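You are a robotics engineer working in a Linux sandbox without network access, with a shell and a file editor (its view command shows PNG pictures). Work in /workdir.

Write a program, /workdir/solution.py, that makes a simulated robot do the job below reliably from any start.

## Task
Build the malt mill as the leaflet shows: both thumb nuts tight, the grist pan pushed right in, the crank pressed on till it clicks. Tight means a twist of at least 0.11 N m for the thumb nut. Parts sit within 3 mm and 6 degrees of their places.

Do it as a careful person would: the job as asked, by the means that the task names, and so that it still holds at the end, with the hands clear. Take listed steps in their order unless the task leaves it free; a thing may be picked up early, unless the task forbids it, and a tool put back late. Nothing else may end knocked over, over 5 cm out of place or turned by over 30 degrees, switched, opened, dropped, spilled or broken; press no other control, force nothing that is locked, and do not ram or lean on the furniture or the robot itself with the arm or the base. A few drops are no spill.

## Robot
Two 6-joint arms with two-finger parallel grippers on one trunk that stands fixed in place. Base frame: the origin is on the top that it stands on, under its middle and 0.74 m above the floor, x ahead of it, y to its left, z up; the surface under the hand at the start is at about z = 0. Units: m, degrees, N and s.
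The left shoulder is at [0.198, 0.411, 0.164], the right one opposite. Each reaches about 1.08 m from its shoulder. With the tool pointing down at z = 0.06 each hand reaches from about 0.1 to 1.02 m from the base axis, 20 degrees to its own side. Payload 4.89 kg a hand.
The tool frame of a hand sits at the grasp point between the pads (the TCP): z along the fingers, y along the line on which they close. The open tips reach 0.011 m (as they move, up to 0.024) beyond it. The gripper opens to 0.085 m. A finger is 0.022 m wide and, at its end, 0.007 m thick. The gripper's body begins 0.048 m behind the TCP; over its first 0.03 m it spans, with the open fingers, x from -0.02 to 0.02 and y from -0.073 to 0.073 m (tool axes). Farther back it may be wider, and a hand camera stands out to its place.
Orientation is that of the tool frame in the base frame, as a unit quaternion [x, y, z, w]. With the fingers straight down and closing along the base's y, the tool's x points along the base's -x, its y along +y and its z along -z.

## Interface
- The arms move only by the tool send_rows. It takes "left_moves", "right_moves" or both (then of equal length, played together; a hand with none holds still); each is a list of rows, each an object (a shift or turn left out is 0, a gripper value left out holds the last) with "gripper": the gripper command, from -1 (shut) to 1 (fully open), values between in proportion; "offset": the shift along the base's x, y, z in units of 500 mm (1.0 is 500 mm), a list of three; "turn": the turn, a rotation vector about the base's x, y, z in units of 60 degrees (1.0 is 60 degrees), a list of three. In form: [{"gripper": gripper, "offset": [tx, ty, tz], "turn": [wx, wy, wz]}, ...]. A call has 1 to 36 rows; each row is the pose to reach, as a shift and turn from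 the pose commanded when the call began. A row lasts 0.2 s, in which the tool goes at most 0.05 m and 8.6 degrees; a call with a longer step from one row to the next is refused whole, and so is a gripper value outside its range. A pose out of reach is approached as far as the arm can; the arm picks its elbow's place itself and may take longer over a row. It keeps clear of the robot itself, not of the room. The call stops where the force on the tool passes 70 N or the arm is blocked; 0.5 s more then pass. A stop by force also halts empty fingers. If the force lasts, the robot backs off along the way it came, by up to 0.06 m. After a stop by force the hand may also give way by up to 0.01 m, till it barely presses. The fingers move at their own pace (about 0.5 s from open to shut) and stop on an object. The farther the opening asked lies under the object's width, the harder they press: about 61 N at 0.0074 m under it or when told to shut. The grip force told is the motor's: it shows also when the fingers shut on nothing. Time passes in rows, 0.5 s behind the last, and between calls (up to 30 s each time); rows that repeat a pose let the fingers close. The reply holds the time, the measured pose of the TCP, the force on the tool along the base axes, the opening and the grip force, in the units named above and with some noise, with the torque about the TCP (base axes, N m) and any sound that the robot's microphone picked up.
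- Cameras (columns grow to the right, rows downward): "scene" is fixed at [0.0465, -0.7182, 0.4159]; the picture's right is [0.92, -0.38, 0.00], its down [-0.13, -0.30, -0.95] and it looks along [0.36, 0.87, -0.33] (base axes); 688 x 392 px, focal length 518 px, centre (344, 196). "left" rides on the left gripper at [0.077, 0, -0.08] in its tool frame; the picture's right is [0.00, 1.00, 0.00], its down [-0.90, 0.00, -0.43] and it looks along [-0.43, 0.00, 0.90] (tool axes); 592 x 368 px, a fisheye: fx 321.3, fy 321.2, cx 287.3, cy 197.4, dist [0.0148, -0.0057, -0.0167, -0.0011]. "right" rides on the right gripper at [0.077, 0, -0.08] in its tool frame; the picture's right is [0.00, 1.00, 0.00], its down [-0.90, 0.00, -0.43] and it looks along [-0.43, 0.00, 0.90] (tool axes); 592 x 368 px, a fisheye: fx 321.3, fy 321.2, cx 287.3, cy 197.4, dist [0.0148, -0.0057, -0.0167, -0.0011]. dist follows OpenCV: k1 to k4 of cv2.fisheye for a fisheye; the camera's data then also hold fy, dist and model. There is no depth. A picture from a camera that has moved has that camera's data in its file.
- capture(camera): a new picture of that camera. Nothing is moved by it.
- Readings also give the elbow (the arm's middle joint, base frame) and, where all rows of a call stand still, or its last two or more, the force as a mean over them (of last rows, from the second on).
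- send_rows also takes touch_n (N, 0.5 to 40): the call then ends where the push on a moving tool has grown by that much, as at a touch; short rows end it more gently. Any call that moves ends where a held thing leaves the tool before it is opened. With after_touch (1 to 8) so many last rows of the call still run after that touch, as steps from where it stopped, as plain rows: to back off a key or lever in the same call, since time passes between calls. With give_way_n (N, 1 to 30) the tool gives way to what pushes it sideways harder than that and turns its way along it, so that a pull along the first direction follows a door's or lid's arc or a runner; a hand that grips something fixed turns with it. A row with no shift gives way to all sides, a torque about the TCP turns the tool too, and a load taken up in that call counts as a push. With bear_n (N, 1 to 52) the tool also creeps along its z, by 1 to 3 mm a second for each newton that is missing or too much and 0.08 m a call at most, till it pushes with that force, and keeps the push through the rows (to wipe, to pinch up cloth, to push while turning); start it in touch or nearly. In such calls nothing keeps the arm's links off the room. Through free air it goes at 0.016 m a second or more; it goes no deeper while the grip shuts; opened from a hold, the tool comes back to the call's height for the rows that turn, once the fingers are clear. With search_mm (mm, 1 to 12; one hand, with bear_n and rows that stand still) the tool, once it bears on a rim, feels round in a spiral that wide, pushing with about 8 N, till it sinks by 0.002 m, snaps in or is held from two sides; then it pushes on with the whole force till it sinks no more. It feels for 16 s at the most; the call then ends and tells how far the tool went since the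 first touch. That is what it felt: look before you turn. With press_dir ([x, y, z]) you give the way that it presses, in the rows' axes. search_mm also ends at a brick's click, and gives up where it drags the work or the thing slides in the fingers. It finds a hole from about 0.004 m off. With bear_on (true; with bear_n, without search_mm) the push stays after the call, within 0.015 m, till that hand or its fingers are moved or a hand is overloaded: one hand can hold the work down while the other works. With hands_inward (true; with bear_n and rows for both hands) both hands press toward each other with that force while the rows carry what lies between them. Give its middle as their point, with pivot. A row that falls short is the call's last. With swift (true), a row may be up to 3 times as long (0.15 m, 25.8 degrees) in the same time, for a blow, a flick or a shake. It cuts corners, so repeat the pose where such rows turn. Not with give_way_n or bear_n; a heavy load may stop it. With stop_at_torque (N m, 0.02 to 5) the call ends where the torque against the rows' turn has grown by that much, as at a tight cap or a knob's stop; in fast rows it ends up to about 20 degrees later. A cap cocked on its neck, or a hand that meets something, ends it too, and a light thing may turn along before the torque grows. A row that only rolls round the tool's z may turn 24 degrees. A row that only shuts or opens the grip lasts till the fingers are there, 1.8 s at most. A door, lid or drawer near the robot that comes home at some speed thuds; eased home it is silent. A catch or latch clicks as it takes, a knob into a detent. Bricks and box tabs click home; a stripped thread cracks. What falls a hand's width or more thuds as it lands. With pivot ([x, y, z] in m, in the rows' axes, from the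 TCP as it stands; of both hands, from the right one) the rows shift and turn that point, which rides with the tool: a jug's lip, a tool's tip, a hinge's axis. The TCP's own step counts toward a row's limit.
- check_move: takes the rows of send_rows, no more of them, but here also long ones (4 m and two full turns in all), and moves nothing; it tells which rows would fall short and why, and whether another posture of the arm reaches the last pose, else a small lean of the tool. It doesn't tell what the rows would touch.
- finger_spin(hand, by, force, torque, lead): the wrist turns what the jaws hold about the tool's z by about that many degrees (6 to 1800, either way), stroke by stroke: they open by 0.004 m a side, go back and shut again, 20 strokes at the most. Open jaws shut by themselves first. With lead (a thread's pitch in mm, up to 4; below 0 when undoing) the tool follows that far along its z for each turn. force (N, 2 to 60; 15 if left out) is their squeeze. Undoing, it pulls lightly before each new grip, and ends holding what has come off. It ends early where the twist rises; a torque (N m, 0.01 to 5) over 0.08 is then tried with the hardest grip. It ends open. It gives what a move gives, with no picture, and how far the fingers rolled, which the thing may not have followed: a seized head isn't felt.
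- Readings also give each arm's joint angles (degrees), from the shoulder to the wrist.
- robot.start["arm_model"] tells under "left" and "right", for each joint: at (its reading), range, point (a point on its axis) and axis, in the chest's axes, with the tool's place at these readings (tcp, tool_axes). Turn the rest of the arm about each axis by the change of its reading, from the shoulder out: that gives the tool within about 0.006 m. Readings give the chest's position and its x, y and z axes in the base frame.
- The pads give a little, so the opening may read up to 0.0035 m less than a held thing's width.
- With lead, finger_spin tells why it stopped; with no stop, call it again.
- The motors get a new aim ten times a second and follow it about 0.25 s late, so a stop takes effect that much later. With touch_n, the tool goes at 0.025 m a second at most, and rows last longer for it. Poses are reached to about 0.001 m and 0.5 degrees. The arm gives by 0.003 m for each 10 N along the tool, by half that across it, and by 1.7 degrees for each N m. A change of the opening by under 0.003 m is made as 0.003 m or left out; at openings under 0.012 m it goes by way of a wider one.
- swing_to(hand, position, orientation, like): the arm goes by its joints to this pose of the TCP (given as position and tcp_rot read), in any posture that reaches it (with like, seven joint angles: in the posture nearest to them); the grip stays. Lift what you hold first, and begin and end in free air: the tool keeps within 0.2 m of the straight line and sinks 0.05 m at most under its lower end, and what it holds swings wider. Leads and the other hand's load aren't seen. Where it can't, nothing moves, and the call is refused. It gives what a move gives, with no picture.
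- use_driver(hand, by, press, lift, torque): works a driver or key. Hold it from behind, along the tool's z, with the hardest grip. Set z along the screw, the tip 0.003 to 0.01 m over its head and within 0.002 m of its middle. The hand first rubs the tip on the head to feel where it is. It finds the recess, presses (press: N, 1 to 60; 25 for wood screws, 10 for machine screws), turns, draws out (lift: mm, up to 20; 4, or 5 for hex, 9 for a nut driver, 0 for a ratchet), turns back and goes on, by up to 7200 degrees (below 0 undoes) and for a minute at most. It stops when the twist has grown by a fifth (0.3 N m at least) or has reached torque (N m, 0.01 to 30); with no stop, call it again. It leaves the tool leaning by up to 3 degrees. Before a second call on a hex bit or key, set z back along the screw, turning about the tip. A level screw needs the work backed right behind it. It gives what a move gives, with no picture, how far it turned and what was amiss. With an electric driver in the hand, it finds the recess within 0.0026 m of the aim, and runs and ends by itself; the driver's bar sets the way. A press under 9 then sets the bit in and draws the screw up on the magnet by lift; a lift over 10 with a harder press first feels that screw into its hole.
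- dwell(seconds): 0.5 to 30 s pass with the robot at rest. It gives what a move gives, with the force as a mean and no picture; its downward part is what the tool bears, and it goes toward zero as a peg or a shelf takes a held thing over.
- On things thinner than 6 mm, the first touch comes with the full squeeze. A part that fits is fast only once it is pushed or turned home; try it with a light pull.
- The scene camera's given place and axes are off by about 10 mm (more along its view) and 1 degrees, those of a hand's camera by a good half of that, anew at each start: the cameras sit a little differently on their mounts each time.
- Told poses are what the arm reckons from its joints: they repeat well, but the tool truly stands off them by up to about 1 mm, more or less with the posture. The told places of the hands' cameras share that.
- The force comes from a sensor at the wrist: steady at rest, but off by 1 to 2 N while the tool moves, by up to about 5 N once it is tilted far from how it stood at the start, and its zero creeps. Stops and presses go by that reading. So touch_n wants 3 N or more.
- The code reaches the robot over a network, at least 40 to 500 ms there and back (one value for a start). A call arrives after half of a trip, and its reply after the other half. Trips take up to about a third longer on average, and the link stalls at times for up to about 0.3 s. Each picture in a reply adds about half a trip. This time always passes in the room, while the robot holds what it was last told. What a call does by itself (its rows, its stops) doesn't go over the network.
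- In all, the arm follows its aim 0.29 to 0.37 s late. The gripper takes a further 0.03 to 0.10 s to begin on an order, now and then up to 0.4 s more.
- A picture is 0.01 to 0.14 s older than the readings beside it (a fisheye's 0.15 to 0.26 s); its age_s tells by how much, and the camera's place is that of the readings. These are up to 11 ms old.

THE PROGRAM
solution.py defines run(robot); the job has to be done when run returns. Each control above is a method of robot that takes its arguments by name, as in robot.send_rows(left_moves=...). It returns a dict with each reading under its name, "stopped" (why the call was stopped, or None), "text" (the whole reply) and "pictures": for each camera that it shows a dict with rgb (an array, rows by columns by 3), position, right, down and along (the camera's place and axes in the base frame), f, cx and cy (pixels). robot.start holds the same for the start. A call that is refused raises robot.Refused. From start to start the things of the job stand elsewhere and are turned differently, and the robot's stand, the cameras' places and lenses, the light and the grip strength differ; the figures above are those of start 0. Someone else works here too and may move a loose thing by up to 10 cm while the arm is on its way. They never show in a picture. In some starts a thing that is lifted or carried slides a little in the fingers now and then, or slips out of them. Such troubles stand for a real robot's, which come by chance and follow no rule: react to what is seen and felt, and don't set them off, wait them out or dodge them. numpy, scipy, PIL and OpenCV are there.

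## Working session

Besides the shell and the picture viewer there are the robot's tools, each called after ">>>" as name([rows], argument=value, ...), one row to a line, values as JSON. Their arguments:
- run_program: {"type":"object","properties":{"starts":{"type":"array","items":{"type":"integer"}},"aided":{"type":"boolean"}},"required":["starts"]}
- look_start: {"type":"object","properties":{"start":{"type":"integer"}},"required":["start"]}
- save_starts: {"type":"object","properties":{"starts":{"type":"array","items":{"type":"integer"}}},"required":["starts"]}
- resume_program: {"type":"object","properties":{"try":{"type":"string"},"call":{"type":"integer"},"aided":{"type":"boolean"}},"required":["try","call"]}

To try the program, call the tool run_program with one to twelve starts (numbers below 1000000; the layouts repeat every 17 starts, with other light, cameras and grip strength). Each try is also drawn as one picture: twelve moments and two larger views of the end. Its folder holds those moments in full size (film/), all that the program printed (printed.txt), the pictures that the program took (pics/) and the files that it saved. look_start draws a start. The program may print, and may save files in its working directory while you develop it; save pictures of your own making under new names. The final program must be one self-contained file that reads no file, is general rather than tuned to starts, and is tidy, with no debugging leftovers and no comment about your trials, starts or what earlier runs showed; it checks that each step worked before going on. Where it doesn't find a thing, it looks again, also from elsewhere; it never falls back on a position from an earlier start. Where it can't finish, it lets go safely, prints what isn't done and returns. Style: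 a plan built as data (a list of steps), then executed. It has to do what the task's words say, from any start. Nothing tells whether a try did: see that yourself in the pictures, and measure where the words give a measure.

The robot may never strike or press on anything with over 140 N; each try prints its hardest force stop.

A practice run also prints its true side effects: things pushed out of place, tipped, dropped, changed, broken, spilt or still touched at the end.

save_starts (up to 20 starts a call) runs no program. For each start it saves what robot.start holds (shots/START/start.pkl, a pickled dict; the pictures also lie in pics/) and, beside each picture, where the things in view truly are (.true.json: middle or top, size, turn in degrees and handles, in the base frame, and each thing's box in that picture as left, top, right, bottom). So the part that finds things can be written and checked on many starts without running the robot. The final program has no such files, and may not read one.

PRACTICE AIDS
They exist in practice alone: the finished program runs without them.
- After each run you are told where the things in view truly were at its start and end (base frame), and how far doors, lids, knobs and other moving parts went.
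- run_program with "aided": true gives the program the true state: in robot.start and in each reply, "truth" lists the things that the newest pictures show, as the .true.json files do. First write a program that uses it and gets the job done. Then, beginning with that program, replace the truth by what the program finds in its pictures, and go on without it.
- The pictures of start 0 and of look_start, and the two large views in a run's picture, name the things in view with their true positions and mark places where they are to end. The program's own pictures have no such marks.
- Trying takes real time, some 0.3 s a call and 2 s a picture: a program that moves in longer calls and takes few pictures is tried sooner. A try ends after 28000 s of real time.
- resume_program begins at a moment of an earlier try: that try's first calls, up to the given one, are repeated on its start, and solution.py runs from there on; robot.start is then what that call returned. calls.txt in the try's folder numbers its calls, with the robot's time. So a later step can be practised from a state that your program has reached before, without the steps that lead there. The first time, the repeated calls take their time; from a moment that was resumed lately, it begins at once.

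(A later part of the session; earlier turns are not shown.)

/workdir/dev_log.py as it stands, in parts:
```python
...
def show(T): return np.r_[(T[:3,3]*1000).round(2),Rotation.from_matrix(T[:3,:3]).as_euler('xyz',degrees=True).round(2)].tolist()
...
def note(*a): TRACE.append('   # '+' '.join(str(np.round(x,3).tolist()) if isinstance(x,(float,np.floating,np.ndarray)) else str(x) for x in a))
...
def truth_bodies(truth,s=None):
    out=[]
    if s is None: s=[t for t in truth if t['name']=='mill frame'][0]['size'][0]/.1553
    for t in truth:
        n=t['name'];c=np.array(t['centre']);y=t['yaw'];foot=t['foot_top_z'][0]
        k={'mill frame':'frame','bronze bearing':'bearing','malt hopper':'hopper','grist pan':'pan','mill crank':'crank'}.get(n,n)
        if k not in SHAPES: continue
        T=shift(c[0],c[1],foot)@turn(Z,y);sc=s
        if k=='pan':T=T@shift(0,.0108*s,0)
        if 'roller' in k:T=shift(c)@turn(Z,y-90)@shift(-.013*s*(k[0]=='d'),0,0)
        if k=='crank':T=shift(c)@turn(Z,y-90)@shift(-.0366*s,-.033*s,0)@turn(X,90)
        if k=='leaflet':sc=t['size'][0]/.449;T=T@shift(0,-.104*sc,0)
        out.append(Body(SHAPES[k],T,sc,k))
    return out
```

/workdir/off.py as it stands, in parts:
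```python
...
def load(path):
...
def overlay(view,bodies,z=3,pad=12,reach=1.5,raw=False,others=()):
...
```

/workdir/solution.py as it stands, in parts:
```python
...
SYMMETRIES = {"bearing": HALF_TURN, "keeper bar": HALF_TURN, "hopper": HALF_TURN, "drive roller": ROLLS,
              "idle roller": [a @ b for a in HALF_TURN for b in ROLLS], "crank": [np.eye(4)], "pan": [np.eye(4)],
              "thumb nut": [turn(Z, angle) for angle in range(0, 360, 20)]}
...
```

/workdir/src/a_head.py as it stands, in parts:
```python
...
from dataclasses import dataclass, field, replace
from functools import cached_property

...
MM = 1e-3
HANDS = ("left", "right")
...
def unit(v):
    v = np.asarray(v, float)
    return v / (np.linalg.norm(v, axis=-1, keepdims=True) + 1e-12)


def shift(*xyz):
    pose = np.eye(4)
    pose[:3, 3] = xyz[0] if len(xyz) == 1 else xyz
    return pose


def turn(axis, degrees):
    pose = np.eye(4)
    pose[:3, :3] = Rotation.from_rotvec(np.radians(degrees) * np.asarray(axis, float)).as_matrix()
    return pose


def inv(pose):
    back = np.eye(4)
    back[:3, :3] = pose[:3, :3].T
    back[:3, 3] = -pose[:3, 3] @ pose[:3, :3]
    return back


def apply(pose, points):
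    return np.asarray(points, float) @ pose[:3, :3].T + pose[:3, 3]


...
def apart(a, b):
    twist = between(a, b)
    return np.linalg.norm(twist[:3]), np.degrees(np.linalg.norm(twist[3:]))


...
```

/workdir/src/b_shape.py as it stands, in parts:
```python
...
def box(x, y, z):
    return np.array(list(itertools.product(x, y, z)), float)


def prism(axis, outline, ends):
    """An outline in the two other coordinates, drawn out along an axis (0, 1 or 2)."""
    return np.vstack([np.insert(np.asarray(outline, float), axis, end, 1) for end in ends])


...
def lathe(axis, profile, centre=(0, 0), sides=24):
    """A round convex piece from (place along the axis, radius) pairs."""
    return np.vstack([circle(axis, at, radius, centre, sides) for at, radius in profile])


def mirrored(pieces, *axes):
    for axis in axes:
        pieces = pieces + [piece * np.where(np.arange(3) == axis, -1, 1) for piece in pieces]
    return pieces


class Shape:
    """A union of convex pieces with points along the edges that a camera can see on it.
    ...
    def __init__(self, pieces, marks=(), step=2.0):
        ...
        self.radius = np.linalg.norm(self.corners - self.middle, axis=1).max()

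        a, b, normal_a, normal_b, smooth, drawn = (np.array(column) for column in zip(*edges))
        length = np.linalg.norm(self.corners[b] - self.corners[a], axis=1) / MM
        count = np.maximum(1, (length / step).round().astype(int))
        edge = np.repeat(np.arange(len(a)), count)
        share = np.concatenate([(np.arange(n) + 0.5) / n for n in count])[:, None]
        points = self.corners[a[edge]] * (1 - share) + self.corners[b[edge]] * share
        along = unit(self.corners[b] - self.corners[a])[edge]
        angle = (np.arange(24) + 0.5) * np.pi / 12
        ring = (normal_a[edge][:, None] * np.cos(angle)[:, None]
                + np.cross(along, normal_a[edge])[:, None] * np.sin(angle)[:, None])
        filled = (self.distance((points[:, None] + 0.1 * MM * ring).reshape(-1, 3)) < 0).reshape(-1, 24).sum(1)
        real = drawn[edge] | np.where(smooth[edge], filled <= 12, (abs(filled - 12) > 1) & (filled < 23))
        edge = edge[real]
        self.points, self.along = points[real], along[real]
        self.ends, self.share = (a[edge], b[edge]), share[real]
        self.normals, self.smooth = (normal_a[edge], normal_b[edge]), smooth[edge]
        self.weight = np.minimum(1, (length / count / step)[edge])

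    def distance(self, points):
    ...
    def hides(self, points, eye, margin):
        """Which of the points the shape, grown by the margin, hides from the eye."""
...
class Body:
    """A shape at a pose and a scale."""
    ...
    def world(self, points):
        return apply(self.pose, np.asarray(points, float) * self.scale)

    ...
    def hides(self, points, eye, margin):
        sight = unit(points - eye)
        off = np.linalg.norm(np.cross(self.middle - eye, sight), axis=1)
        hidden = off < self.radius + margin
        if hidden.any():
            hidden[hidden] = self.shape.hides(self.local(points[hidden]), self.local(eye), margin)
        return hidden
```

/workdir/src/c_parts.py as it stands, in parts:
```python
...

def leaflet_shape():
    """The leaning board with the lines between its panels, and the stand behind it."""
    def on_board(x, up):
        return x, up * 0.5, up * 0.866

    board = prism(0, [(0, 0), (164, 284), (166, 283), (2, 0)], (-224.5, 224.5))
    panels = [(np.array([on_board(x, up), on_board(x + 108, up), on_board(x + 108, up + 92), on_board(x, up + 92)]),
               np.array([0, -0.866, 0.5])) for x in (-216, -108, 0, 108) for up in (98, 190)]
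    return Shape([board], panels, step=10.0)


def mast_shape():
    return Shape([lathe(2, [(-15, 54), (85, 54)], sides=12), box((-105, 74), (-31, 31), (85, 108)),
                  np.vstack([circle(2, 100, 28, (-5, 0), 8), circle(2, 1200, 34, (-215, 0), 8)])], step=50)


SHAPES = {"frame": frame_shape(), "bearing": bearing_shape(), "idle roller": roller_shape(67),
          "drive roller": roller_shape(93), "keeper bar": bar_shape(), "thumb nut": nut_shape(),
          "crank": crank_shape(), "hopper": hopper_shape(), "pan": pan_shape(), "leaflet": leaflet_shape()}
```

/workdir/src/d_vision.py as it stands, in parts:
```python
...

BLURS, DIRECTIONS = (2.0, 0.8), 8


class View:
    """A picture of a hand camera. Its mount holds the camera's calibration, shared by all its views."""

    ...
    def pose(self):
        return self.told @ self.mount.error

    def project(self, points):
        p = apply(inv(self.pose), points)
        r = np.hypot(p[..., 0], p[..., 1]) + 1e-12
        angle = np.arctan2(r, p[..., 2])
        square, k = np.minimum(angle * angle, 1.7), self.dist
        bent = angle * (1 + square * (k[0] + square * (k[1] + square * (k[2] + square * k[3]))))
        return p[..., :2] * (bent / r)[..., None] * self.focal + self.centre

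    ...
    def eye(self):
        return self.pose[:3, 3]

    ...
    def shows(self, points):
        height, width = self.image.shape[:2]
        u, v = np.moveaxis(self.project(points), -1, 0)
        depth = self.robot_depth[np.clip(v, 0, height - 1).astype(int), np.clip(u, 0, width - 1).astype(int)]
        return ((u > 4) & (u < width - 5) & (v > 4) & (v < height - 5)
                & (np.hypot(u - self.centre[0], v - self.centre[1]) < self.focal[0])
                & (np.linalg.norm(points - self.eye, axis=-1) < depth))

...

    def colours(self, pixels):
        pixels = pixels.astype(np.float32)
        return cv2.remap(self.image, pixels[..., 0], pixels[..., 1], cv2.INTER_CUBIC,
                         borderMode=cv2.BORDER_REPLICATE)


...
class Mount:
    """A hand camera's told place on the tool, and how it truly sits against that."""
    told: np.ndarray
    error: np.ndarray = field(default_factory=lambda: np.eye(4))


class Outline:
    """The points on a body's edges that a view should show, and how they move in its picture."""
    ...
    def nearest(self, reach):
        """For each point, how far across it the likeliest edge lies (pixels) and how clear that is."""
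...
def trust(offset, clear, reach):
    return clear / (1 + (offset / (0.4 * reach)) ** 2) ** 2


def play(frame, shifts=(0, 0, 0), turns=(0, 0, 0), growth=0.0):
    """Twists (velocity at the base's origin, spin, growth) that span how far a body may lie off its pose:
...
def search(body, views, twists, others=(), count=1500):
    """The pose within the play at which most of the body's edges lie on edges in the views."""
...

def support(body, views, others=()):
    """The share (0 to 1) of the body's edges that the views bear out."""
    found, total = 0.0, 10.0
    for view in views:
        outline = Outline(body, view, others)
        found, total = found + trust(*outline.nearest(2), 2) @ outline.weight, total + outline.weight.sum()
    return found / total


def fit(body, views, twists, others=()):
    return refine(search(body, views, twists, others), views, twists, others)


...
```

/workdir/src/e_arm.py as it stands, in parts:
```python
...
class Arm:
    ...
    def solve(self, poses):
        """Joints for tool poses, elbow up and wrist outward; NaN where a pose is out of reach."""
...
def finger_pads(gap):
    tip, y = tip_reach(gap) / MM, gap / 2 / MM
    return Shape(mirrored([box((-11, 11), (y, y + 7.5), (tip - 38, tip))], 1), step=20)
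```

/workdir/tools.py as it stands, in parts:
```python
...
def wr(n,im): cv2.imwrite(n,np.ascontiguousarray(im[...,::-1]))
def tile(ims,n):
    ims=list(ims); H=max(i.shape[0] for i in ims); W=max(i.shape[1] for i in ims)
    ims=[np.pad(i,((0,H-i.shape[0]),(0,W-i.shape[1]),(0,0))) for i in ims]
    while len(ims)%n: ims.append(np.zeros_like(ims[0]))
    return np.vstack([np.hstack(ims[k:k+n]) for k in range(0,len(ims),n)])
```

```bash
cd /workdir
cat > build.sh <<'E'
#!/bin/bash
# usage: build.sh [extra dev files...]   |   build.sh --final
cd /workdir
if [ "$1" = "--final" ]; then cat src/*.py | grep -v '^\s*note(' > solution.py; else cat src/*.py "$@" > solution.py; fi
python3 -m py_compile solution.py
E
python3 - <<'E'
import re
s=open('src/a_head.py').read()
s=s.replace("from functools import cached_property","from functools import cache, cached_property")
open('src/a_head.py','w').write(s)

s=open('src/b_shape.py').read()
s=s.replace("""        self.weight = np.minimum(1, (length / count / step)[edge])
""","""        self.weight, self.step = np.minimum(1, (length / count / step)[edge]), step
""")
open('src/b_shape.py','w').write(s)

s=open('src/c_parts.py').read()
a=s.index('def leaflet_shape');b=s.index('def mast_shape')
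s=s[:a]+'''def leaflet_shape():
    return Shape([prism(0, [(0, 0), (157, 273), (159, 272), (2, 0)], (-215, 215))], step=6.0)


'''+s[b:]
s+='''
COUNTS = {"bearing": 4, "idle roller": 1, "drive roller": 1, "keeper bar": 2, "thumb nut": 2, "crank": 1, "hopper": 1, "pan": 1}
CRADLE = Shape([box((-39, 39), (-54, 54), (-20.5, -9.5))], step=20)
DRIVE_SHAFT = Shape([lathe(0, [(69, 4), (93, 4)], sides=16)], step=1.0)


@dataclass(frozen=True)
class Rest:
    """A way for a part to lie: turned about its x and y, on a support of that height (mm). It looks the same
    again after a turn by the period, and takes so many flips to stand as it is mounted."""
    kind: str
    about_x: float = 0
    about_y: float = 0
    period: float = 360
    flips: int = 0
    support: float = 0

    def body(self, place, yaw, scale):
        shape, lying = SHAPES[self.kind], turn(X, self.about_x) @ turn(Y, self.about_y)
        height = (self.support * MM - apply(lying, shape.corners)[:, 2].min()) * scale
        middle = apply(lying, shape.middle) * scale
        return Body(shape, shift(place) @ turn(Z, yaw) @ shift(-middle[0], -middle[1], height) @ lying, scale, self.kind)


RESTS = [Rest("frame"), Rest("leaflet"),
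         Rest("bearing", period=180), Rest("bearing", 90, flips=1), Rest("bearing", 0, 90, flips=1),
         Rest("bearing", 180, period=180, flips=2),
         Rest("idle roller", period=180), Rest("idle roller", period=180, support=6),
         Rest("drive roller"), Rest("drive roller", support=6),
         Rest("keeper bar", period=180), Rest("keeper bar", 0, 90, flips=1), Rest("keeper bar", 180, period=180, flips=2),
         Rest("thumb nut", period=1), Rest("thumb nut", 90, flips=1), Rest("thumb nut", 180, period=1, flips=2),
         Rest("crank", 90), Rest("crank", -90),
         Rest("hopper", period=180), Rest("hopper", 0, 90, flips=1), Rest("hopper", 105.8, flips=1),
         Rest("hopper", 180, period=180, flips=2),
         Rest("pan"), Rest("pan", 0, 90, flips=1), Rest("pan", 0, -90, flips=1), Rest("pan", -90, flips=1),
         Rest("pan", 180, flips=2)]
'''
open('src/c_parts.py','w').write(s)

s=open('src/d_vision.py').read()
s=s.replace('''BLURS, DIRECTIONS = (2.0, 0.8), 8

''','''BLURS, DIRECTIONS = (2.0, 0.8), 8
TONE_SPREAD = np.array([0.15, 0.025, 0.035])
PLATE_MIDDLE, PLATE_HALF = np.array([0.06, 0.42]), np.array([0.101, 0.096])

''')
s=s.replace('''    def colours(self, pixels):''','''    def tones(self):
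        """Brightness and two colour differences of each pixel, in units of their spread on a plain surface."""
        red, green, blue = np.moveaxis(np.log(self.image + 12), -1, 0)
        return np.dstack([(red + green + blue) / 3, red - green, green - blue]) / TONE_SPREAD

    def backdrops(self):
        """For the table and for the arms' foot plates: the pixels that should show it, and those that may."""
        height, width = self.image.shape[:2]
        pixels = (np.dstack(np.meshgrid(np.arange(width), np.arange(height))) - self.centre) / self.focal
        angle = np.linalg.norm(pixels, axis=2) + 1e-9
        sight = np.dstack([pixels * (np.sin(angle) / angle)[..., None], np.cos(angle)]) @ self.pose[:3, :3].T
        ground = self.eye[:2] + sight[..., :2] * (self.eye[2] / np.maximum(-sight[..., 2:], 1e-3))
        off_plate = (abs(np.dstack([ground[..., 0], abs(ground[..., 1])]) - PLATE_MIDDLE) - PLATE_HALF).max(2)
        free = np.isinf(self.robot_depth) & (angle < 1)
        return {"table": (free & (off_plate > 0.01) & (abs(ground - [0.3, 0]) < [0.3, 0.6]).all(2), free),
                "plate": (free & (off_plate < -0.01), off_plate < 0.012)}

    @cached_property
    def oddness(self):
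        """How unlike its backdrop each pixel looks, from 0 to 1."""
        tones = self.tones()
        u, v = np.meshgrid(np.linspace(-1, 1, tones.shape[1]), np.linspace(-1, 1, tones.shape[0]))
        terms = np.dstack([np.ones_like(u), u, v, u * u, u * v, v * v])
        distance = np.full(u.shape, 1e4)
        for name, (sure, possible) in self.backdrops().items():
            if name not in self.mount.backdrops:
                continue
            off = tones - self.mount.backdrops[name]
            sample, basis = off[::3, ::3][sure[::3, ::3]], terms[::3, ::3][sure[::3, ::3]]
            shading = np.zeros((6, 3))
            for spread in ((3, 1.5, 1.5), 1, 1, 1, 1):
                weight = 1 / (1 + (((sample - basis @ shading) / spread) ** 2).sum(1, keepdims=True) / 2) ** 3
                shading = np.linalg.solve(basis.T @ (basis * weight) + np.diag([2, 20, 20, 20, 20, 20]),
                                          basis.T @ (sample * weight))
            grain = sample - basis @ shading
            grain = grain[(grain ** 2).sum(1) < 6]
            spread = (grain.T @ grain + 10 * np.eye(3)) / (len(grain) + 10) + np.diag([0.4, 0.32, 0.29]) ** 2
            off -= terms @ shading
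            unlike = ((off @ np.linalg.inv(spread)) * off).sum(2)
            distance = np.where(possible, np.minimum(distance, unlike), distance)
        return (distance ** 2 / (distance ** 2 + 22 ** 2)).astype(np.float32)

    def unhidden(self, bodies):
        """1 for the pixels that show neither the robot nor one of the bodies, else 0."""
        hidden = np.isfinite(self.robot_depth).astype(np.uint8)
        for body in [blocker for blocker, _ in self.blockers] + list(bodies):
            for points in body.shape.outlines:
                points = body.world(points)
                ahead = unit(points - self.eye) @ self.pose[:3, 2] > 0.1
                if ahead.sum() > 2:
                    cv2.fillConvexPoly(hidden, cv2.convexHull(self.project(points[ahead]).round().astype(np.int32)), 1)
        return 1 - cv2.dilate(hidden, np.ones((5, 5))).astype(np.float32)

    def colours(self, pixels):''')
s=s.replace('''    """A hand camera's told place on the tool, and how it truly sits against that."""
    told: np.ndarray
    error: np.ndarray = field(default_factory=lambda: np.eye(4))
''','''    """A hand camera's told place on the tool, how it truly sits against that, and the tones of its backdrops."""
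    told: np.ndarray
    error: np.ndarray = field(default_factory=lambda: np.eye(4))
    backdrops: dict = field(default_factory=dict)

    def learn_backdrops(self, views):
        for name in ("table", "plate"):
            sample = np.vstack([view.tones()[view.backdrops()[name][0]][::7] for view in views])
            if len(sample) > 50:
                sample = sample[::len(sample) // 1500 + 1]
                self.backdrops[name] = sample[(cdist(sample, sample) < 1.5).sum(1).argmax()]
''')
s=s.replace('''def support(body, views, others=()):
    """The share (0 to 1) of the body's edges that the views bear out."""
    found, total = 0.0, 10.0
    for view in views:
        outline = Outline(body, view, others)
        found, total = found + trust(*outline.nearest(2), 2) @ outline.weight, total + outline.weight.sum()
    return found / total
''','''def tally(body, views, others=()):
    """How many of the body's edge points the views bear out, and how many they should show."""
    outlines = [Outline(body, view, others) for view in views]
    return (sum(trust(*outline.nearest(2), 2) @ outline.weight for outline in outlines),
            sum(outline.weight.sum() for outline in outlines))


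def support(body, views, others=()):
    """The share (0 to 1) of the body's edges that the views bear out."""
    found, total = tally(body, views, others)
    return found / (total + 10)
''')
open('src/d_vision.py','w').write(s)

s=open('src/b_shape.py').read()
s=s.replace("""        along = unit(self.corners[b] - self.corners[a])[edge]
""","""        along = unit(self.corners[b] - self.corners[a])[edge]
        owner = np.searchsorted(np.cumsum([len(piece) for piece in pieces]), a[edge], "right")
        self.outlines = [np.r_[piece * MM, points[owner == k]] for k, piece in enumerate(pieces)]
""")
open('src/b_shape.py','w').write(s)
s=open('src/e_arm.py').read()
s=s.replace("return Shape(mirrored([box((-11, 11), (y, y + 7.5), (tip - 38, tip))], 1), step=20)",
"""link = prism(0, [(y + 7, tip - 18), (y + 14, tip - 20), (y + 34, tip - 52), (y + 7, tip - 52)], (-11, 11))
    return Shape(mirrored([box((-11, 11), (y, y + 7.5), (tip - 38, tip)), link], 1), step=20)""")
open('src/e_arm.py','w').write(s)
E
cat > src/h_finding.py <<'E'


# ---------------------------------------------------------------- finding things on the table

CELL = 0.003
LEVELS = np.array([4, 10, 19, 29, 42, 62, 85]) * MM
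CORNER, FAR_CORNER = np.array([-0.15, -0.84]), np.array([0.9, 0.84])


@cache
def stencil(rest):
    """Spots (x, y, level) that a part covers as seen from anywhere above, and spots around it that it doesn't."""
    body, random = rest.body((0, 0, 0), 0, 1.0), np.random.default_rng(0)
    corners = body.world(body.shape.corners)
    margin = 0.011 + 0.1 * body.radius
    spots = random.uniform(corners.min(0)[:2] - margin, corners.max(0)[:2] + margin, (2500, 2))
    level = random.choice(np.flatnonzero(LEVELS < corners[:, 2].max()), len(spots))
    points = np.c_[spots, LEVELS[level]]
    sights = [Z] + [apply(turn(Z, bearing), [0.6, 0, 1]) for bearing in range(0, 360, 60)]
    covered = sum(body.hides(points - sight * points[:, 2:], 2 * sight, 0) for sight in sights)
    spots = np.c_[spots, level]
    return spots[covered == len(sights)][:60], spots[covered <= 1][:60]


class Chart:
    """For spots at some levels above the table: how much they stand out from it, over all views that show them."""

    def __init__(self, views, table, known=()):
        self.views, self.table, self.known = views, table, list(known)
        self.grid = np.dstack(np.meshgrid(*map(np.arange, CORNER, FAR_CORNER, (CELL, CELL)), indexing="ij"))
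        odd, seen = np.zeros((2, len(LEVELS), *self.grid.shape[:2]), np.float32)
        for view in views:
            unhidden = view.unhidden(known)
            maps = np.dstack([view.oddness * unhidden, unhidden])
            for level, height in enumerate(LEVELS):
                points = np.dstack([self.grid[::2, ::2], np.full(self.grid[::2, ::2].shape[:2], table + height)])
                nearness = (0.3 / np.linalg.norm(points - view.eye, axis=2)) ** 2
                fields = cv2.pyrUp(np.dstack([view.project(points), nearness]).astype(np.float32))
                fields = fields[:self.grid.shape[0], :self.grid.shape[1]]
                found = cv2.remap(maps, fields[..., 0], fields[..., 1], cv2.INTER_LINEAR)
                odd[level] += found[..., 0] * np.minimum(fields[..., 2], 1)
                seen[level] += found[..., 1] * np.minimum(fields[..., 2], 1)
        self.odd = (odd + 0.01) / (seen + 0.03)
        self.seen = seen[0] > 0.15

    def bare_table(self):
        """The largest patch of cells that show nothing but the table."""
        bare = cv2.morphologyEx(((self.odd[0] < 0.3) & self.seen).astype(np.uint8), cv2.MORPH_OPEN, np.ones((5, 5)))
        _, labels, sizes, _ = cv2.connectedComponentsWithStats(bare)
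        return labels == 1 + sizes[1:, cv2.CC_STAT_AREA].argmax()

    def matches(self, rest, scale, area, most):
        """The best places for a part lying in that way: for each, the bodies that fit there about equally well."""
        inside, outside = stencil(rest)
        radius = SHAPES[rest.kind].radius
        anchor = inside[np.linalg.norm(inside[:, :2] - inside[:, :2].mean(0), axis=1).argmin()]
        spots = np.r_[inside, outside]
        weights = np.r_[np.full(len(inside), 1 / len(inside)), np.full(len(outside), -1 / len(outside))]
        stride = 1 + (radius > 0.07) + (radius > 0.2)
        cells = np.argwhere(((self.odd[int(anchor[2])] > 0.5) & area)[::stride, ::stride]) * stride
        if not len(cells):
            return
        step = np.clip(np.degrees(0.008 / radius), 4, 22.5)
        yaws = np.linspace(0, rest.period, int(np.ceil(rest.period / step)), endpoint=False)
        border = int(2 * radius / CELL) + 10
        odd = np.pad(self.odd, ((0, 0), (border, border), (border, border)), constant_values=0.5)
        base = np.ravel_multi_index((0, *(cells + border).T), odd.shape)
        scores = np.zeros((len(yaws), len(cells)))
        for k, yaw in enumerate(yaws):
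            offsets = ((spots[:, :2] - anchor[:2]) @ turn(Z, yaw)[:2, :2].T * scale / CELL).round()
            offsets = (spots[:, 2] * odd[0].size + offsets @ [odd.shape[2], 1]).astype(int)
            scores[k] = odd.ravel()[base[:, None] + offsets] @ weights
        for _ in range(most):
            best = scores.max()
            if best < 0.33:
                return
            near = np.flatnonzero(np.linalg.norm(cells - cells[scores.max(0).argmax()], axis=1) * CELL < 0.8 * radius)
            by_yaw, where = scores[:, near].max(1), near[scores[:, near].argmax(1)]
            peak = (by_yaw >= np.maximum(np.roll(by_yaw, 1), np.roll(by_yaw, -1))) | (radius < 0.025)
            places = [np.r_[self.grid[tuple(cells[cell])] - turn(Z, yaw)[:2, :2] @ anchor[:2] * scale, self.table]
                      for cell, yaw in zip(where, yaws)]
            yield best, [rest.body(places[k], yaws[k], scale) for k in np.flatnonzero(peak & (by_yaw > best - 0.17))], step
            scores[:, near] = 0

    def best_views(self, body, count):
        def worth(view):
            points = body.world(body.shape.points[::len(body.shape.points) // 40 + 1])
            shown = view.shows(points)
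            for other in self.known:
                shown &= ~other.hides(points, view.eye, 0)
            return shown.mean() ** 2 / max(np.linalg.norm(body.middle - view.eye), 0.2)

        worths = np.array([worth(view) for view in self.views])
        return [self.views[k] for k in np.argsort(-worths)[:count] if worths[k] > 0.3 * worths.max() > 0]

    def find(self, wanted, scale, area, slack=4.0, view_count=3):
        """Up to so many bodies of each kind, which the views bear out by their silhouettes and by their edges."""
        candidates = []
        for rest in RESTS:
            if not wanted.get(rest.kind):
                continue
            for silhouette, bodies, step in self.matches(rest, scale, area, 2 * wanted[rest.kind] + 2):
                views = self.best_views(bodies[0], view_count)
                if not views:
                    continue

                def freedom(body):
                    wide = 4 if rest.kind == "leaflet" else 1
                    return play(shift(body.middle), (slack * wide, slack * wide, 0),
                                (0, 0, (0.6 * step + slack) * (rest.period > 1)), 0.01 * (slack > 5) * 5 * wide ** 0.5)

                if len(bodies) > 2:
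                    bodies = [search(body, views[:1], freedom(body), self.known, 300) for body in bodies]
                    bodies = sorted(bodies, key=lambda body: -support(body, views, self.known))[:2]
                for body in bodies:
                    body = fit(body, views, freedom(body), self.known)
                    found, total = tally(body, views, self.known)
                    evidence = (found - 0.15 * total) * body.shape.step * silhouette / len(views) * 0.85 ** rest.flips
                    note("candidate", rest.kind, rest.about_x, rest.about_y, (body.middle * 1e3).round(), silhouette, found / (total + 10), evidence)
                    if found > 0.22 * (total + 10):
                        candidates.append((evidence, body))
        chosen = []
        for _, body in sorted(candidates, key=lambda candidate: -candidate[0]):
            if (sum(other.kind == body.kind for other in chosen) < wanted[body.kind]
                    and not any(overlap(body, other) for other in chosen + self.known)):
                chosen.append(body)
        return chosen


def overlap(a, b):
    """Whether two bodies claim the same part of the table."""
    if np.linalg.norm(a.middle - b.middle) > a.radius + b.radius:
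        return False
    outlines = [cv2.convexHull(body.world(body.shape.corners)[:, :2].astype(np.float32)) for body in (a, b)]
    return cv2.intersectConvexConvex(*outlines)[0] > 0.5 * min(map(cv2.contourArea, outlines))
E
sed -i "s/sc=t\['size'\]\[0\]\/.449;T=T@shift(0,-.104\*sc,0)/sc=t['size'][0]\/.430;T=T@shift(0,-.0996*sc,0)/" dev_log.py
cat > /tmp/h2.py <<'E'
exec(open('/workdir/off.py').read())
M=pickle.load(open('/workdir/mounts006.pkl','rb'));ims=[]
def compare(found,TB):
    out=[]
    for b in found:
        t=min([t for t in TB if t.kind==b.kind],key=lambda t:np.linalg.norm(t.middle-b.middle))
        a=min(apart(b.pose@s,t.pose)[1] for s in SYMMETRIES.get(b.kind,[np.eye(4)]))
        out.append(f"{b.kind[-6:]} {np.linalg.norm(t.middle-b.middle)*1e3:.0f}/{a:.0f}")
    return ', '.join(out)
for s in map(int,sys.argv[1:]):
    D,rig,V=load(f'/workdir/runs/006_start{s}/log.pkl');V=[v for v in V if v.tag=='survey']
    TB=truth_bodies(json.load(open(f'/workdir/layouts/{s%17}.json')));F=[b for b in TB if b.kind=='frame'][0];z=F.pose[2,3]
    t=time.time()
    for h in HANDS: rig.mounts[h].learn_backdrops([v for v in V if v.hand==h])
    C=Chart(V,-.005);bare=C.bare_table();area=cv2.fillConvexPoly(np.zeros(bare.shape,np.uint8),cv2.convexHull(np.argwhere(bare)[:,::-1].astype(np.int32)),1)>0
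    t1=time.time();TRACE.clear()
    big=C.find(dict(frame=1,leaflet=1,hopper=1),1.0,area,12,1);t2=time.time();print(s,compare(big,TB),[round(b.scale,2) for b in big],'%.0f %.0f'%(t1-t,t2-t1))
    for h in HANDS: rig.mounts[h].error=M[s,h]
    L=[b for b in big if b.kind=='leaflet'];C=Chart(V,z,[F]+L);t3=time.time()
    found=C.find(COUNTS,F.scale,area);print('  ',len(found),compare(found,TB),'%.0f'%(time.time()-t3))
    open(f'/tmp/cand{s}.txt','w').write('\n'.join(TRACE))
    ims.append(np.dstack([C.odd[1]*255]*2+[np.where(area,C.odd[1]*255,128)]).astype(np.uint8)[::-1,::-1])
wr('/workdir/v/a.png',tile(ims,3))
E
python3 /tmp/h2.py 4 22 9 27 32 7
```

```text
4 frame 4/1, hopper 5/0, eaflet 5/1 [np.float64(1.01), np.float64(1.0), np.float64(1.04)] 3 7
   12 pan 1/0, er bar 0/0, crank 1/0, roller 1/0, roller 1/0, er bar 0/0, mb nut 1/2, earing 1/1, earing 1/1, mb nut 0/5, earing 0/0, earing 1/0 29
22 frame 6/0, hopper 7/0, eaflet 36/0 [np.float64(1.0), np.float64(0.99), np.float64(0.88)] 3 6
   12 hopper 1/0, pan 1/1, crank 1/0, er bar 0/0, earing 1/1, earing 0/1, roller 1/0, mb nut 0/4, earing 0/0, earing 1/0, mb nut 0/4, roller 1/0 30
9 frame 11/0, hopper 6/1, eaflet 22/0 [np.float64(1.0), np.float64(1.0), np.float64(0.98)] 3 6
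   13 hopper 0/0, pan 1/0, crank 1/0, er bar 1/1, er bar 0/0, roller 2/0, earing 0/1, earing 0/1, earing 1/0, earing 1/0, roller 1/1, mb nut 0/8, mb nut 323/90 30
27 frame 12/180, hopper 2/1, eaflet 7/1 [np.float64(1.02), np.float64(1.03), np.float64(1.05)] 3 6
   13 hopper 1/0, pan 1/0, crank 1/0, roller 1/0, er bar 0/0, roller 1/0, mb nut 0/7, mb nut 1/4, earing 0/0, earing 0/0, earing 0/0, earing 1/0, er bar 390/19 32
32 frame 8/0, hopper 6/0, eaflet 19/1 [np.float64(0.99), np.float64(0.98), np.float64(0.88)] 3 6
   13 hopper 1/0, pan 1/0, crank 1/0, er bar 1/0, mb nut 1/7, mb nut 1/5, er bar 2/0, earing 1/1, earing 1/1, roller 26/180, roller 1/0, earing 1/1, earing 2/2 29
7 hopper 2/0, frame 8/180, eaflet 43/0 [np.float64(0.94), np.float64(0.99), np.float64(0.84)] 3 7
   13 hopper 1/0, pan 1/0, crank 0/0, er bar 0/0, er bar 1/0, roller 1/0, mb nut 1/2, earing 0/0, earing 1/1, earing 0/1, earing 1/1, mb nut 1/8, roller 1/0 33
```

View /workdir/v/a.png

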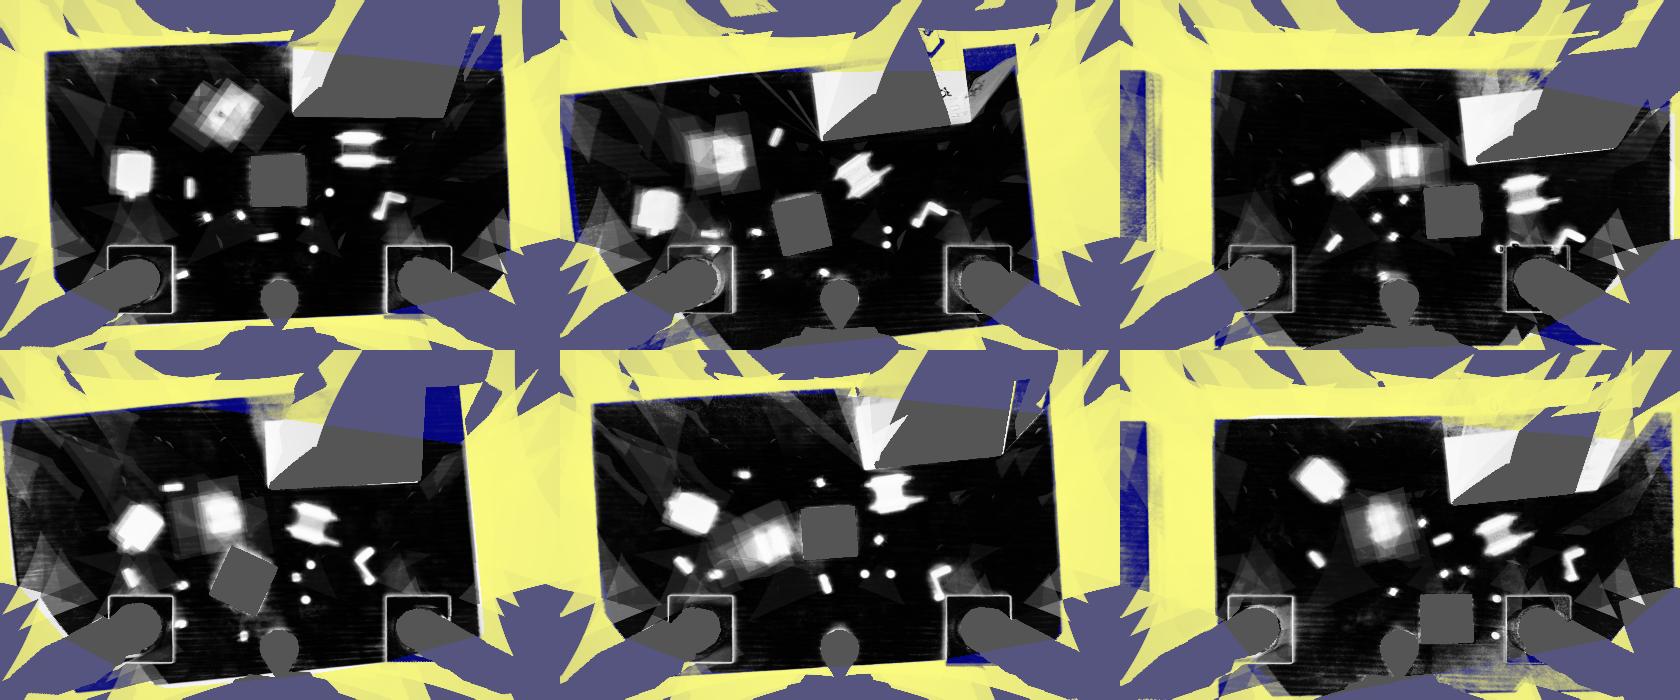

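```bash
cd /workdir && echo 4; grep "hopper" /tmp/cand4.txt | cut -c16-; echo 22; grep "keeper" /tmp/cand22.txt | cut -c16- | sort -k9 -n -r -t' ' | head -12; echo 27;  grep "keeper" /tmp/cand27.txt | cut -c16- | awk '$NF>3'; echo 9; grep "nut" /tmp/cand9.txt | cut -c16- | awk '$NF>1'; echo 32; grep roller /tmp/cand32.txt | cut -c16- | awk '$NF>10'; grep leaflet /tmp/cand*.txt | cut -c1-100
```

```text
4
hopper 0 0 [533.0, 146.0, 46.0] 0.67 0.667 458.251
hopper 0 0 [533.0, 146.0, 46.0] 0.67 0.668 459.233
hopper 0 0 [372.0, 425.0, 48.0] 0.643 0.18 26.42
hopper 0 0 [367.0, 428.0, 41.0] 0.643 0.204 44.331
hopper 0 0 [365.0, -9.0, 41.0] 0.553 0.391 174.199
hopper 0 0 [375.0, -9.0, 42.0] 0.553 0.225 56.471
hopper 0 0 [391.0, 29.0, 44.0] 0.538 0.239 65.662
hopper 0 0 [377.0, 33.0, 44.0] 0.538 0.121 -16.954
hopper 0 90 [366.0, 437.0, 40.0] 0.816 0.16 13.393
hopper 0 90 [353.0, 409.0, 40.0] 0.816 0.199 46.723
hopper 0 90 [390.0, 51.0, 40.0] 0.724 0.081 -36.383
hopper 0 90 [450.0, -15.0, 40.0] 0.724 0.105 -26.223
hopper 0 90 [528.0, 138.0, 40.0] 0.707 0.159 8.087
hopper 0 90 [493.0, 168.0, 40.0] 0.707 0.21 24.719
hopper 0 90 [294.0, -40.0, 40.0] 0.695 0.144 -0.581
hopper 0 90 [419.0, -39.0, 40.0] 0.695 0.131 -11.66
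hopper 105.8 0 [363.0, 443.0, 72.0] 0.765 0.304 98.969
hopper 105.8 0 [368.0, 408.0, 71.0] 0.765 0.198 34.525
hopper 105.8 0 [546.0, 135.0, 71.0] 0.684 0.457 149.405
hopper 105.8 0 [546.0, 135.0, 71.0] 0.684 0.458 149.92
hopper 105.8 0 [439.0, -225.0, 71.0] 0.58 0.171 16.312
hopper 105.8 0 [438.0, -225.0, 71.0] 0.58 0.128 -10.819
hopper 105.8 0 [325.0, -59.0, 70.0] 0.545 0.201 29.703
hopper 105.8 0 [358.0, -45.0, 71.0] 0.545 0.122 -12.506
hopper 180 0 [404.0, 428.0, 44.0] 0.715 0.231 76.722
hopper 180 0 [401.0, 428.0, 44.0] 0.715 0.206 54.504
hopper 180 0 [568.0, 134.0, 51.0] 0.615 0.13 -12.847
hopper 180 0 [555.0, 133.0, 40.0] 0.615 0.253 76.19
hopper 180 0 [389.0, 9.0, 46.0] 0.55 0.179 21.714
hopper 180 0 [372.0, -32.0, 47.0] 0.55 0.227 53.557
hopper 180 0 [365.0, 26.0, 48.0] 0.513 0.241 58.531
hopper 180 0 [383.0, 18.0, 47.0] 0.513 0.16 8.178
hopper 0 0 [379.0, 433.0, 42.0] 0.672 0.089 -43.764
hopper 0 0 [373.0, 430.0, 42.0] 0.672 0.062 -75.848
hopper 0 0 [534.0, 147.0, 42.0] 0.638 0.15 1.415
hopper 0 0 [519.0, 161.0, 42.0] 0.638 0.098 -40.914
hopper 0 0 [433.0, -232.0, 42.0] 0.615 0.081 -52.263
hopper 0 0 [448.0, -244.0, 42.0] 0.615 0.073 -57.913
hopper 0 0 [-87.0, 180.0, 42.0] 0.466 0.126 -7.923
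hopper 0 0 [-73.0, 159.0, 42.0] 0.466 0.076 -29.365
hopper 0 90 [378.0, 445.0, 36.0] 0.834 0.089 -45.715
hopper 0 90 [376.0, 450.0, 36.0] 0.834 0.086 -54.299
hopper 0 90 [498.0, 165.0, 36.0] 0.688 0.112 -20.249
hopper 0 90 [560.0, 122.0, 36.0] 0.688 0.101 -27.77
hopper 0 90 [430.0, -232.0, 36.0] 0.613 0.175 16.975
hopper 0 90 [466.0, -239.0, 36.0] 0.613 0.114 -17.928
hopper 0 90 [702.0, -98.0, 36.0] 0.557 0.186 9.668
hopper 0 90 [680.0, -95.0, 36.0] 0.557 0.133 -3.38
hopper 105.8 0 [378.0, 431.0, 67.0] 0.802 0.075 -47.888
hopper 105.8 0 [378.0, 424.0, 67.0] 0.802 0.087 -48.302
hopper 105.8 0 [533.0, 145.0, 67.0] 0.677 0.066 -59.42
hopper 105.8 0 [547.0, 140.0, 67.0] 0.677 0.074 -44.663
hopper 105.8 0 [433.0, -236.0, 67.0] 0.636 0.105 -25.707
hopper 105.8 0 [437.0, -224.0, 67.0] 0.636 0.091 -38.806
hopper 105.8 0 [667.0, -78.0, 67.0] 0.541 0.233 21.417
hopper 105.8 0 [674.0, -78.0, 67.0] 0.541 0.227 20.21
hopper 180 0 [382.0, 425.0, 42.0] 0.747 0.079 -60.542
hopper 180 0 [369.0, 437.0, 42.0] 0.747 0.087 -55.047
hopper 180 0 [452.0, -240.0, 42.0] 0.617 0.106 -33.829
hopper 180 0 [454.0, -233.0, 42.0] 0.617 0.102 -34.805
hopper 180 0 [562.0, 135.0, 42.0] 0.597 0.103 -33.915
hopper 180 0 [563.0, 136.0, 42.0] 0.597 0.076 -54.466
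hopper 180 0 [622.0, -85.0, 42.0] 0.443 0.113 -5.032
hopper 180 0 [707.0, -78.0, 42.0] 0.443 0.057 -12.01
22
keeper bar 0 0 [485.0, 189.0, 2.0] 0.767 0.554 76.442
keeper bar 0 90 [487.0, 192.0, -0.0] 0.677 0.257 17.307
keeper bar 0 0 [383.0, -8.0, 2.0] 0.655 0.218 10.933
keeper bar 0 0 [273.0, -292.0, 2.0] 0.641 0.205 9.791
keeper bar 180 0 [486.0, 190.0, 2.0] 0.699 0.2 8.891
keeper bar 0 90 [246.0, -245.0, -0.0] 0.605 0.199 7.372
keeper bar 0 90 [261.0, -271.0, -0.0] 0.585 0.198 7.279
keeper bar 0 0 [269.0, -267.0, 2.0] 0.641 0.195 8.131
keeper bar 0 90 [485.0, 188.0, -0.0] 0.677 0.192 7.494
keeper bar 0 90 [271.0, -295.0, -0.0] 0.633 0.188 6.527
keeper bar 0 90 [273.0, -290.0, -0.0] 0.633 0.187 6.534
keeper bar 180 0 [203.0, 249.0, 2.0] 0.633 0.182 5.481
27
keeper bar 0 0 [485.0, 317.0, 5.0] 0.797 0.66 93.164
keeper bar 0 0 [282.0, -254.0, 5.0] 0.654 0.179 5.042
keeper bar 0 0 [429.0, -69.0, 5.0] 0.635 0.258 17.835
keeper bar 0 90 [482.0, 319.0, 3.0] 0.737 0.236 16.023
keeper bar 0 90 [487.0, 320.0, 3.0] 0.737 0.23 13.897
keeper bar 0 90 [280.0, -253.0, 3.0] 0.652 0.212 10.03
keeper bar 0 90 [261.0, -254.0, 3.0] 0.652 0.207 9.259
keeper bar 0 90 [223.0, -261.0, 3.0] 0.65 0.179 4.942
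keeper bar 0 90 [259.0, -256.0, 3.0] 0.589 0.228 11.098
keeper bar 180 0 [484.0, 324.0, 5.0] 0.757 0.338 33.391
keeper bar 180 0 [75.0, 302.0, 5.0] 0.647 0.17 3.535
keeper bar 180 0 [282.0, -253.0, 5.0] 0.622 0.175 3.998
9
thumb nut 0 0 [191.0, 16.0, 7.0] 0.774 0.178 3.212
thumb nut 0 0 [245.0, 68.0, 7.0] 0.763 0.158 1.288
thumb nut 0 0 [184.0, -541.0, 7.0] 0.627 0.26 9.201
thumb nut 0 0 [151.0, -301.0, 7.0] 0.623 0.703 43.551
thumb nut 0 0 [71.0, 46.0, 7.0] 0.619 0.192 3.623
thumb nut 90 0 [300.0, -13.0, 9.0] 0.816 0.21 6.206
thumb nut 90 0 [300.0, -14.0, 9.0] 0.816 0.183 3.636
thumb nut 90 0 [186.0, 20.0, 9.0] 0.802 0.27 11.71
thumb nut 90 0 [189.0, 18.0, 9.0] 0.802 0.244 8.093
thumb nut 90 0 [183.0, -543.0, 9.0] 0.776 0.354 17.741
thumb nut 90 0 [183.0, -543.0, 9.0] 0.776 0.354 17.765
thumb nut 90 0 [242.0, 69.0, 9.0] 0.767 0.237 8.528
thumb nut 90 0 [247.0, 64.0, 9.0] 0.767 0.214 5.407
thumb nut 90 0 [371.0, 272.0, 9.0] 0.767 0.216 6.103
thumb nut 90 0 [371.0, 274.0, 9.0] 0.767 0.21 5.552
thumb nut 90 0 [361.0, 299.0, 9.0] 0.752 0.21 5.641
thumb nut 90 0 [357.0, 298.0, 9.0] 0.752 0.196 4.562
thumb nut 180 0 [298.0, -14.0, 7.0] 0.784 0.17 2.555
thumb nut 180 0 [188.0, 17.0, 7.0] 0.767 0.19 4.517
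thumb nut 180 0 [246.0, 68.0, 7.0] 0.756 0.19 4.512
thumb nut 180 0 [183.0, -545.0, 7.0] 0.613 0.213 5.187
thumb nut 180 0 [151.0, -299.0, 7.0] 0.606 0.23 6.902
thumb nut 180 0 [71.0, 50.0, 7.0] 0.606 0.213 5.496
32
idle roller 0 0 [505.0, -144.0, 8.0] 0.654 0.287 34.33
idle roller 0 0 [432.0, -151.0, 14.0] 0.775 0.214 19.326
idle roller 0 0 [502.0, -144.0, 14.0] 0.665 0.287 34.622
idle roller 0 0 [378.0, 444.0, 14.0] 0.659 0.196 11.873
drive roller 0 0 [436.0, -170.0, 8.0] 0.752 0.196 15.52
drive roller 0 0 [503.0, -132.0, 8.0] 0.749 0.264 37.405
drive roller 0 0 [508.0, -157.0, 8.0] 0.749 0.22 23.296
drive roller 0 0 [504.0, -158.0, 14.0] 0.782 0.261 37.487
drive roller 0 0 [431.0, -144.0, 14.0] 0.782 0.264 38.838
drive roller 0 0 [499.0, -131.0, 14.0] 0.762 0.257 35.661
drive roller 0 0 [504.0, -157.0, 14.0] 0.762 0.222 24.081
/tmp/cand22.txt:   # candidate leaflet 0 0 [572.0, -133.0, 115.0] 0.665 0.604 276.264
/tmp/cand22.txt:   # candidate leaflet 0 0 [703.0, -150.0, 124.0] 0.665 0.385 130.264
/tmp/cand22.txt:   # candidate leaflet 0 0 [314.0, -21.0, 111.0] 0.634 0.089 -22.075
/tmp/cand22.txt:   # candidate leaflet 0 0 [77.0, 108.0, 139.0] 0.634 0.137 -0.527
/tmp/cand22.txt:   # candidate leaflet 0 0 [681.0, 10.0, 115.0] 0.551 0.326 75.803
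/tmp/cand22.txt:   # candidate leaflet 0 0 [687.0, 6.0, 119.0] 0.551 0.326 72.551
/tmp/cand22.txt:   # candidate leaflet 0 0 [484.0, 493.0, 119.0] 0.484 0.131 -7.55
/tmp/cand22.txt:   # candidate leaflet 0 0 [422.0, 264.0, 125.0] 0.484 0.1 -12.77
/tmp/cand27.txt:   # candidate leaflet 0 0 [578.0, -193.0, 138.0] 0.708 0.621 296.427
/tmp/cand27.txt:   # candidate leaflet 0 0 [734.0, -296.0, 113.0] 0.708 0.25 74.988
/tmp/cand27.txt:   # candidate leaflet 0 0 [315.0, 164.0, 117.0] 0.674 0.209 45.883
/tmp/cand27.txt:   # candidate leaflet 0 0 [303.0, -11.0, 132.0] 0.674 0.115 -12.648
/tmp/cand27.txt:   # candidate leaflet 0 0 [688.0, 22.0, 125.0] 0.587 0.21 25.9
/tmp/cand27.txt:   # candidate leaflet 0 0 [657.0, -54.0, 104.0] 0.587 0.108 -14.856
/tmp/cand27.txt:   # candidate leaflet 0 0 [420.0, 329.0, 109.0] 0.581 0.115 -14.328
/tmp/cand27.txt:   # candidate leaflet 0 0 [389.0, 323.0, 108.0] 0.581 0.011 -80.059
/tmp/cand32.txt:   # candidate leaflet 0 0 [309.0, 184.0, 120.0] 0.694 0.136 -8.274
/tmp/cand32.txt:   # candidate leaflet 0 0 [343.0, 196.0, 118.0] 0.694 0.208 46.045
/tmp/cand32.txt:   # candidate leaflet 0 0 [636.0, -290.0, 115.0] 0.679 0.578 258.45
/tmp/cand32.txt:   # candidate leaflet 0 0 [712.0, -257.0, 116.0] 0.679 0.112 -12.182
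/tmp/cand32.txt:   # candidate leaflet 0 0 [610.0, -111.0, 120.0] 0.579 0.19 13.013
/tmp/cand32.txt:   # candidate leaflet 0 0 [300.0, -6.0, 126.0] 0.579 0.091 -21.195
/tmp/cand32.txt:   # candidate leaflet 0 0 [722.0, -150.0, 120.0] 0.514 0.164 9.333
/tmp/cand32.txt:   # candidate leaflet 0 0 [742.0, -72.0, 117.0] 0.514 0.325 74.268
/tmp/cand4.txt:   # candidate leaflet 0 0 [633.0, -268.0, 137.0] 0.659 0.679 274.13
/tmp/cand4.txt:   # candidate leaflet 0 0 [732.0, -373.0, 111.0] 0.659 0.104 -16.49
/tmp/cand4.txt:   # candidate leaflet 0 0 [363.0, -108.0, 134.0] 0.63 0.185 22.298
/tmp/cand4.txt:   # candidate leaflet 0 0 [514.0, 11.0, 136.0] 0.63 0.191 22.336
/tmp/cand4.txt:   # candidate leaflet 0 0 [669.0, -118.0, 134.0] 0.533 0.14 0.928
/tmp/cand4.txt:   # candidate leaflet 0 0 [692.0, -122.0, 124.0] 0.533 0.506 106.079
/tmp/cand4.txt:   # candidate leaflet 0 0 [419.0, 131.0, 126.0] 0.527 0.108 -17.724
/tmp/cand4.txt:   # candidate leaflet 0 0 [586.0, 112.0, 124.0] 0.527 0.245 51.437
/tmp/cand7.txt:   # candidate leaflet 0 0 [518.0, -336.0, 110.0] 0.686 0.375 226.476
/tmp/cand7.txt:   # candidate leaflet 0 0 [647.0, -326.0, 106.0] 0.686 0.167 15.204
/tmp/cand7.txt:   # candidate leaflet 0 0 [651.0, -204.0, 117.0] 0.61 0.407 144.115
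/tmp/cand7.txt:   # candidate leaflet 0 0 [655.0, -324.0, 112.0] 0.61 0.172 20.823
/tmp/cand7.txt:   # candidate leaflet 0 0 [414.0, 207.0, 145.0] 0.594 0.119 -5.473
/tmp/cand7.txt:   # candidate leaflet 0 0 [493.0, 59.0, 118.0] 0.594 0.098 -27.622
/tmp/cand7.txt:   # candidate leaflet 0 0 [82.0, -261.0, 112.0] 0.481 0.146 3.036
/tmp/cand7.txt:   # candidate leaflet 0 0 [96.0, -116.0, 127.0] 0.481 0.115 -18.359
/tmp/cand9.txt:   # candidate leaflet 0 0 [272.0, -336.0, 105.0] 0.663 0.172 13.32
/tmp/cand9.txt:   # candidate leaflet 0 0 [260.0, -309.0, 113.0] 0.663 0.194 23.8
/tmp/cand9.txt:   # candidate leaflet 0 0 [511.0, -435.0, 129.0] 0.648 0.373 191.532
/tmp/cand9.txt:   # candidate leaflet 0 0 [599.0, -349.0, 125.0] 0.648 0.096 -22.34
/tmp/cand9.txt:   # candidate leaflet 0 0 [468.0, 31.0, 141.0] 0.633 0.319 81.967
/tmp/cand9.txt:   # candidate leaflet 0 0 [310.0, 29.0, 120.0] 0.633 0.127 -12.833
/tmp/cand9.txt:   # candidate leaflet 0 0 [576.0, -269.0, 122.0] 0.515 0.195 24.501
/tmp/cand9.txt:   # candidate leaflet 0 0 [535.0, -308.0, 107.0] 0.515 0.113 -22.769
```

```bash
cd /workdir && cat > /tmp/h3.py <<'E'
exec(open('/workdir/off.py').read())
M=pickle.load(open('/workdir/mounts006.pkl','rb'));ims=[]
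for s in (32,4,22):
    D,rig,V=load(f'/workdir/runs/006_start{s}/log.pkl');V=[v for v in V if v.tag=='survey']
    TB=truth_bodies(json.load(open(f'/workdir/layouts/{s%17}.json')))
    for h in HANDS: rig.mounts[h].error=M[s,h]
    R=[b for b in TB if 'roller' in b.kind];vs=sorted([v for v in V if v.shows(R[0].world(R[0].shape.points)).all()],key=lambda v:np.linalg.norm(v.eye-R[0].middle))[:3]
    R=[fit(b,vs,play(shift(b.middle),(2,2,0),(0,0,2))) for b in R];print([round(support(b,vs),2) for b in R])
    ims.append(overlay(vs[0],R,430))
for s in (15,32,21):
    D,rig,V=load(f'/workdir/runs/009_start{s}/log.pkl')
    for v in [v for v in V if v.tag=='idle roller'][:1]:
        R=[b for b in truth_bodies(v.e['truth'],D['job']['frame'][1]) if 'roller' in b.kind]
        R=[fit(b,[v],play(shift(b.middle),(2,2,0),(0,0,2))) for b in R];print([round(support(b,[v]),2) for b in R]);ims.append(overlay(v,R,650))
wr('/workdir/v/a.png',np.vstack([np.pad(t,((0,0),(0,1400-t.shape[1]),(0,0))) for t in (tile(ims[:3],3),tile(ims[3:5],2))]))
E
python3 /tmp/h3.py
```

```text
[np.float64(0.33), np.float64(0.29)]
[np.float64(0.37), np.float64(0.37)]
[np.float64(0.31), np.float64(0.28)]
[np.float64(0.55), np.float64(0.36)]
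[np.float64(0.5), np.float64(0.38)]
```

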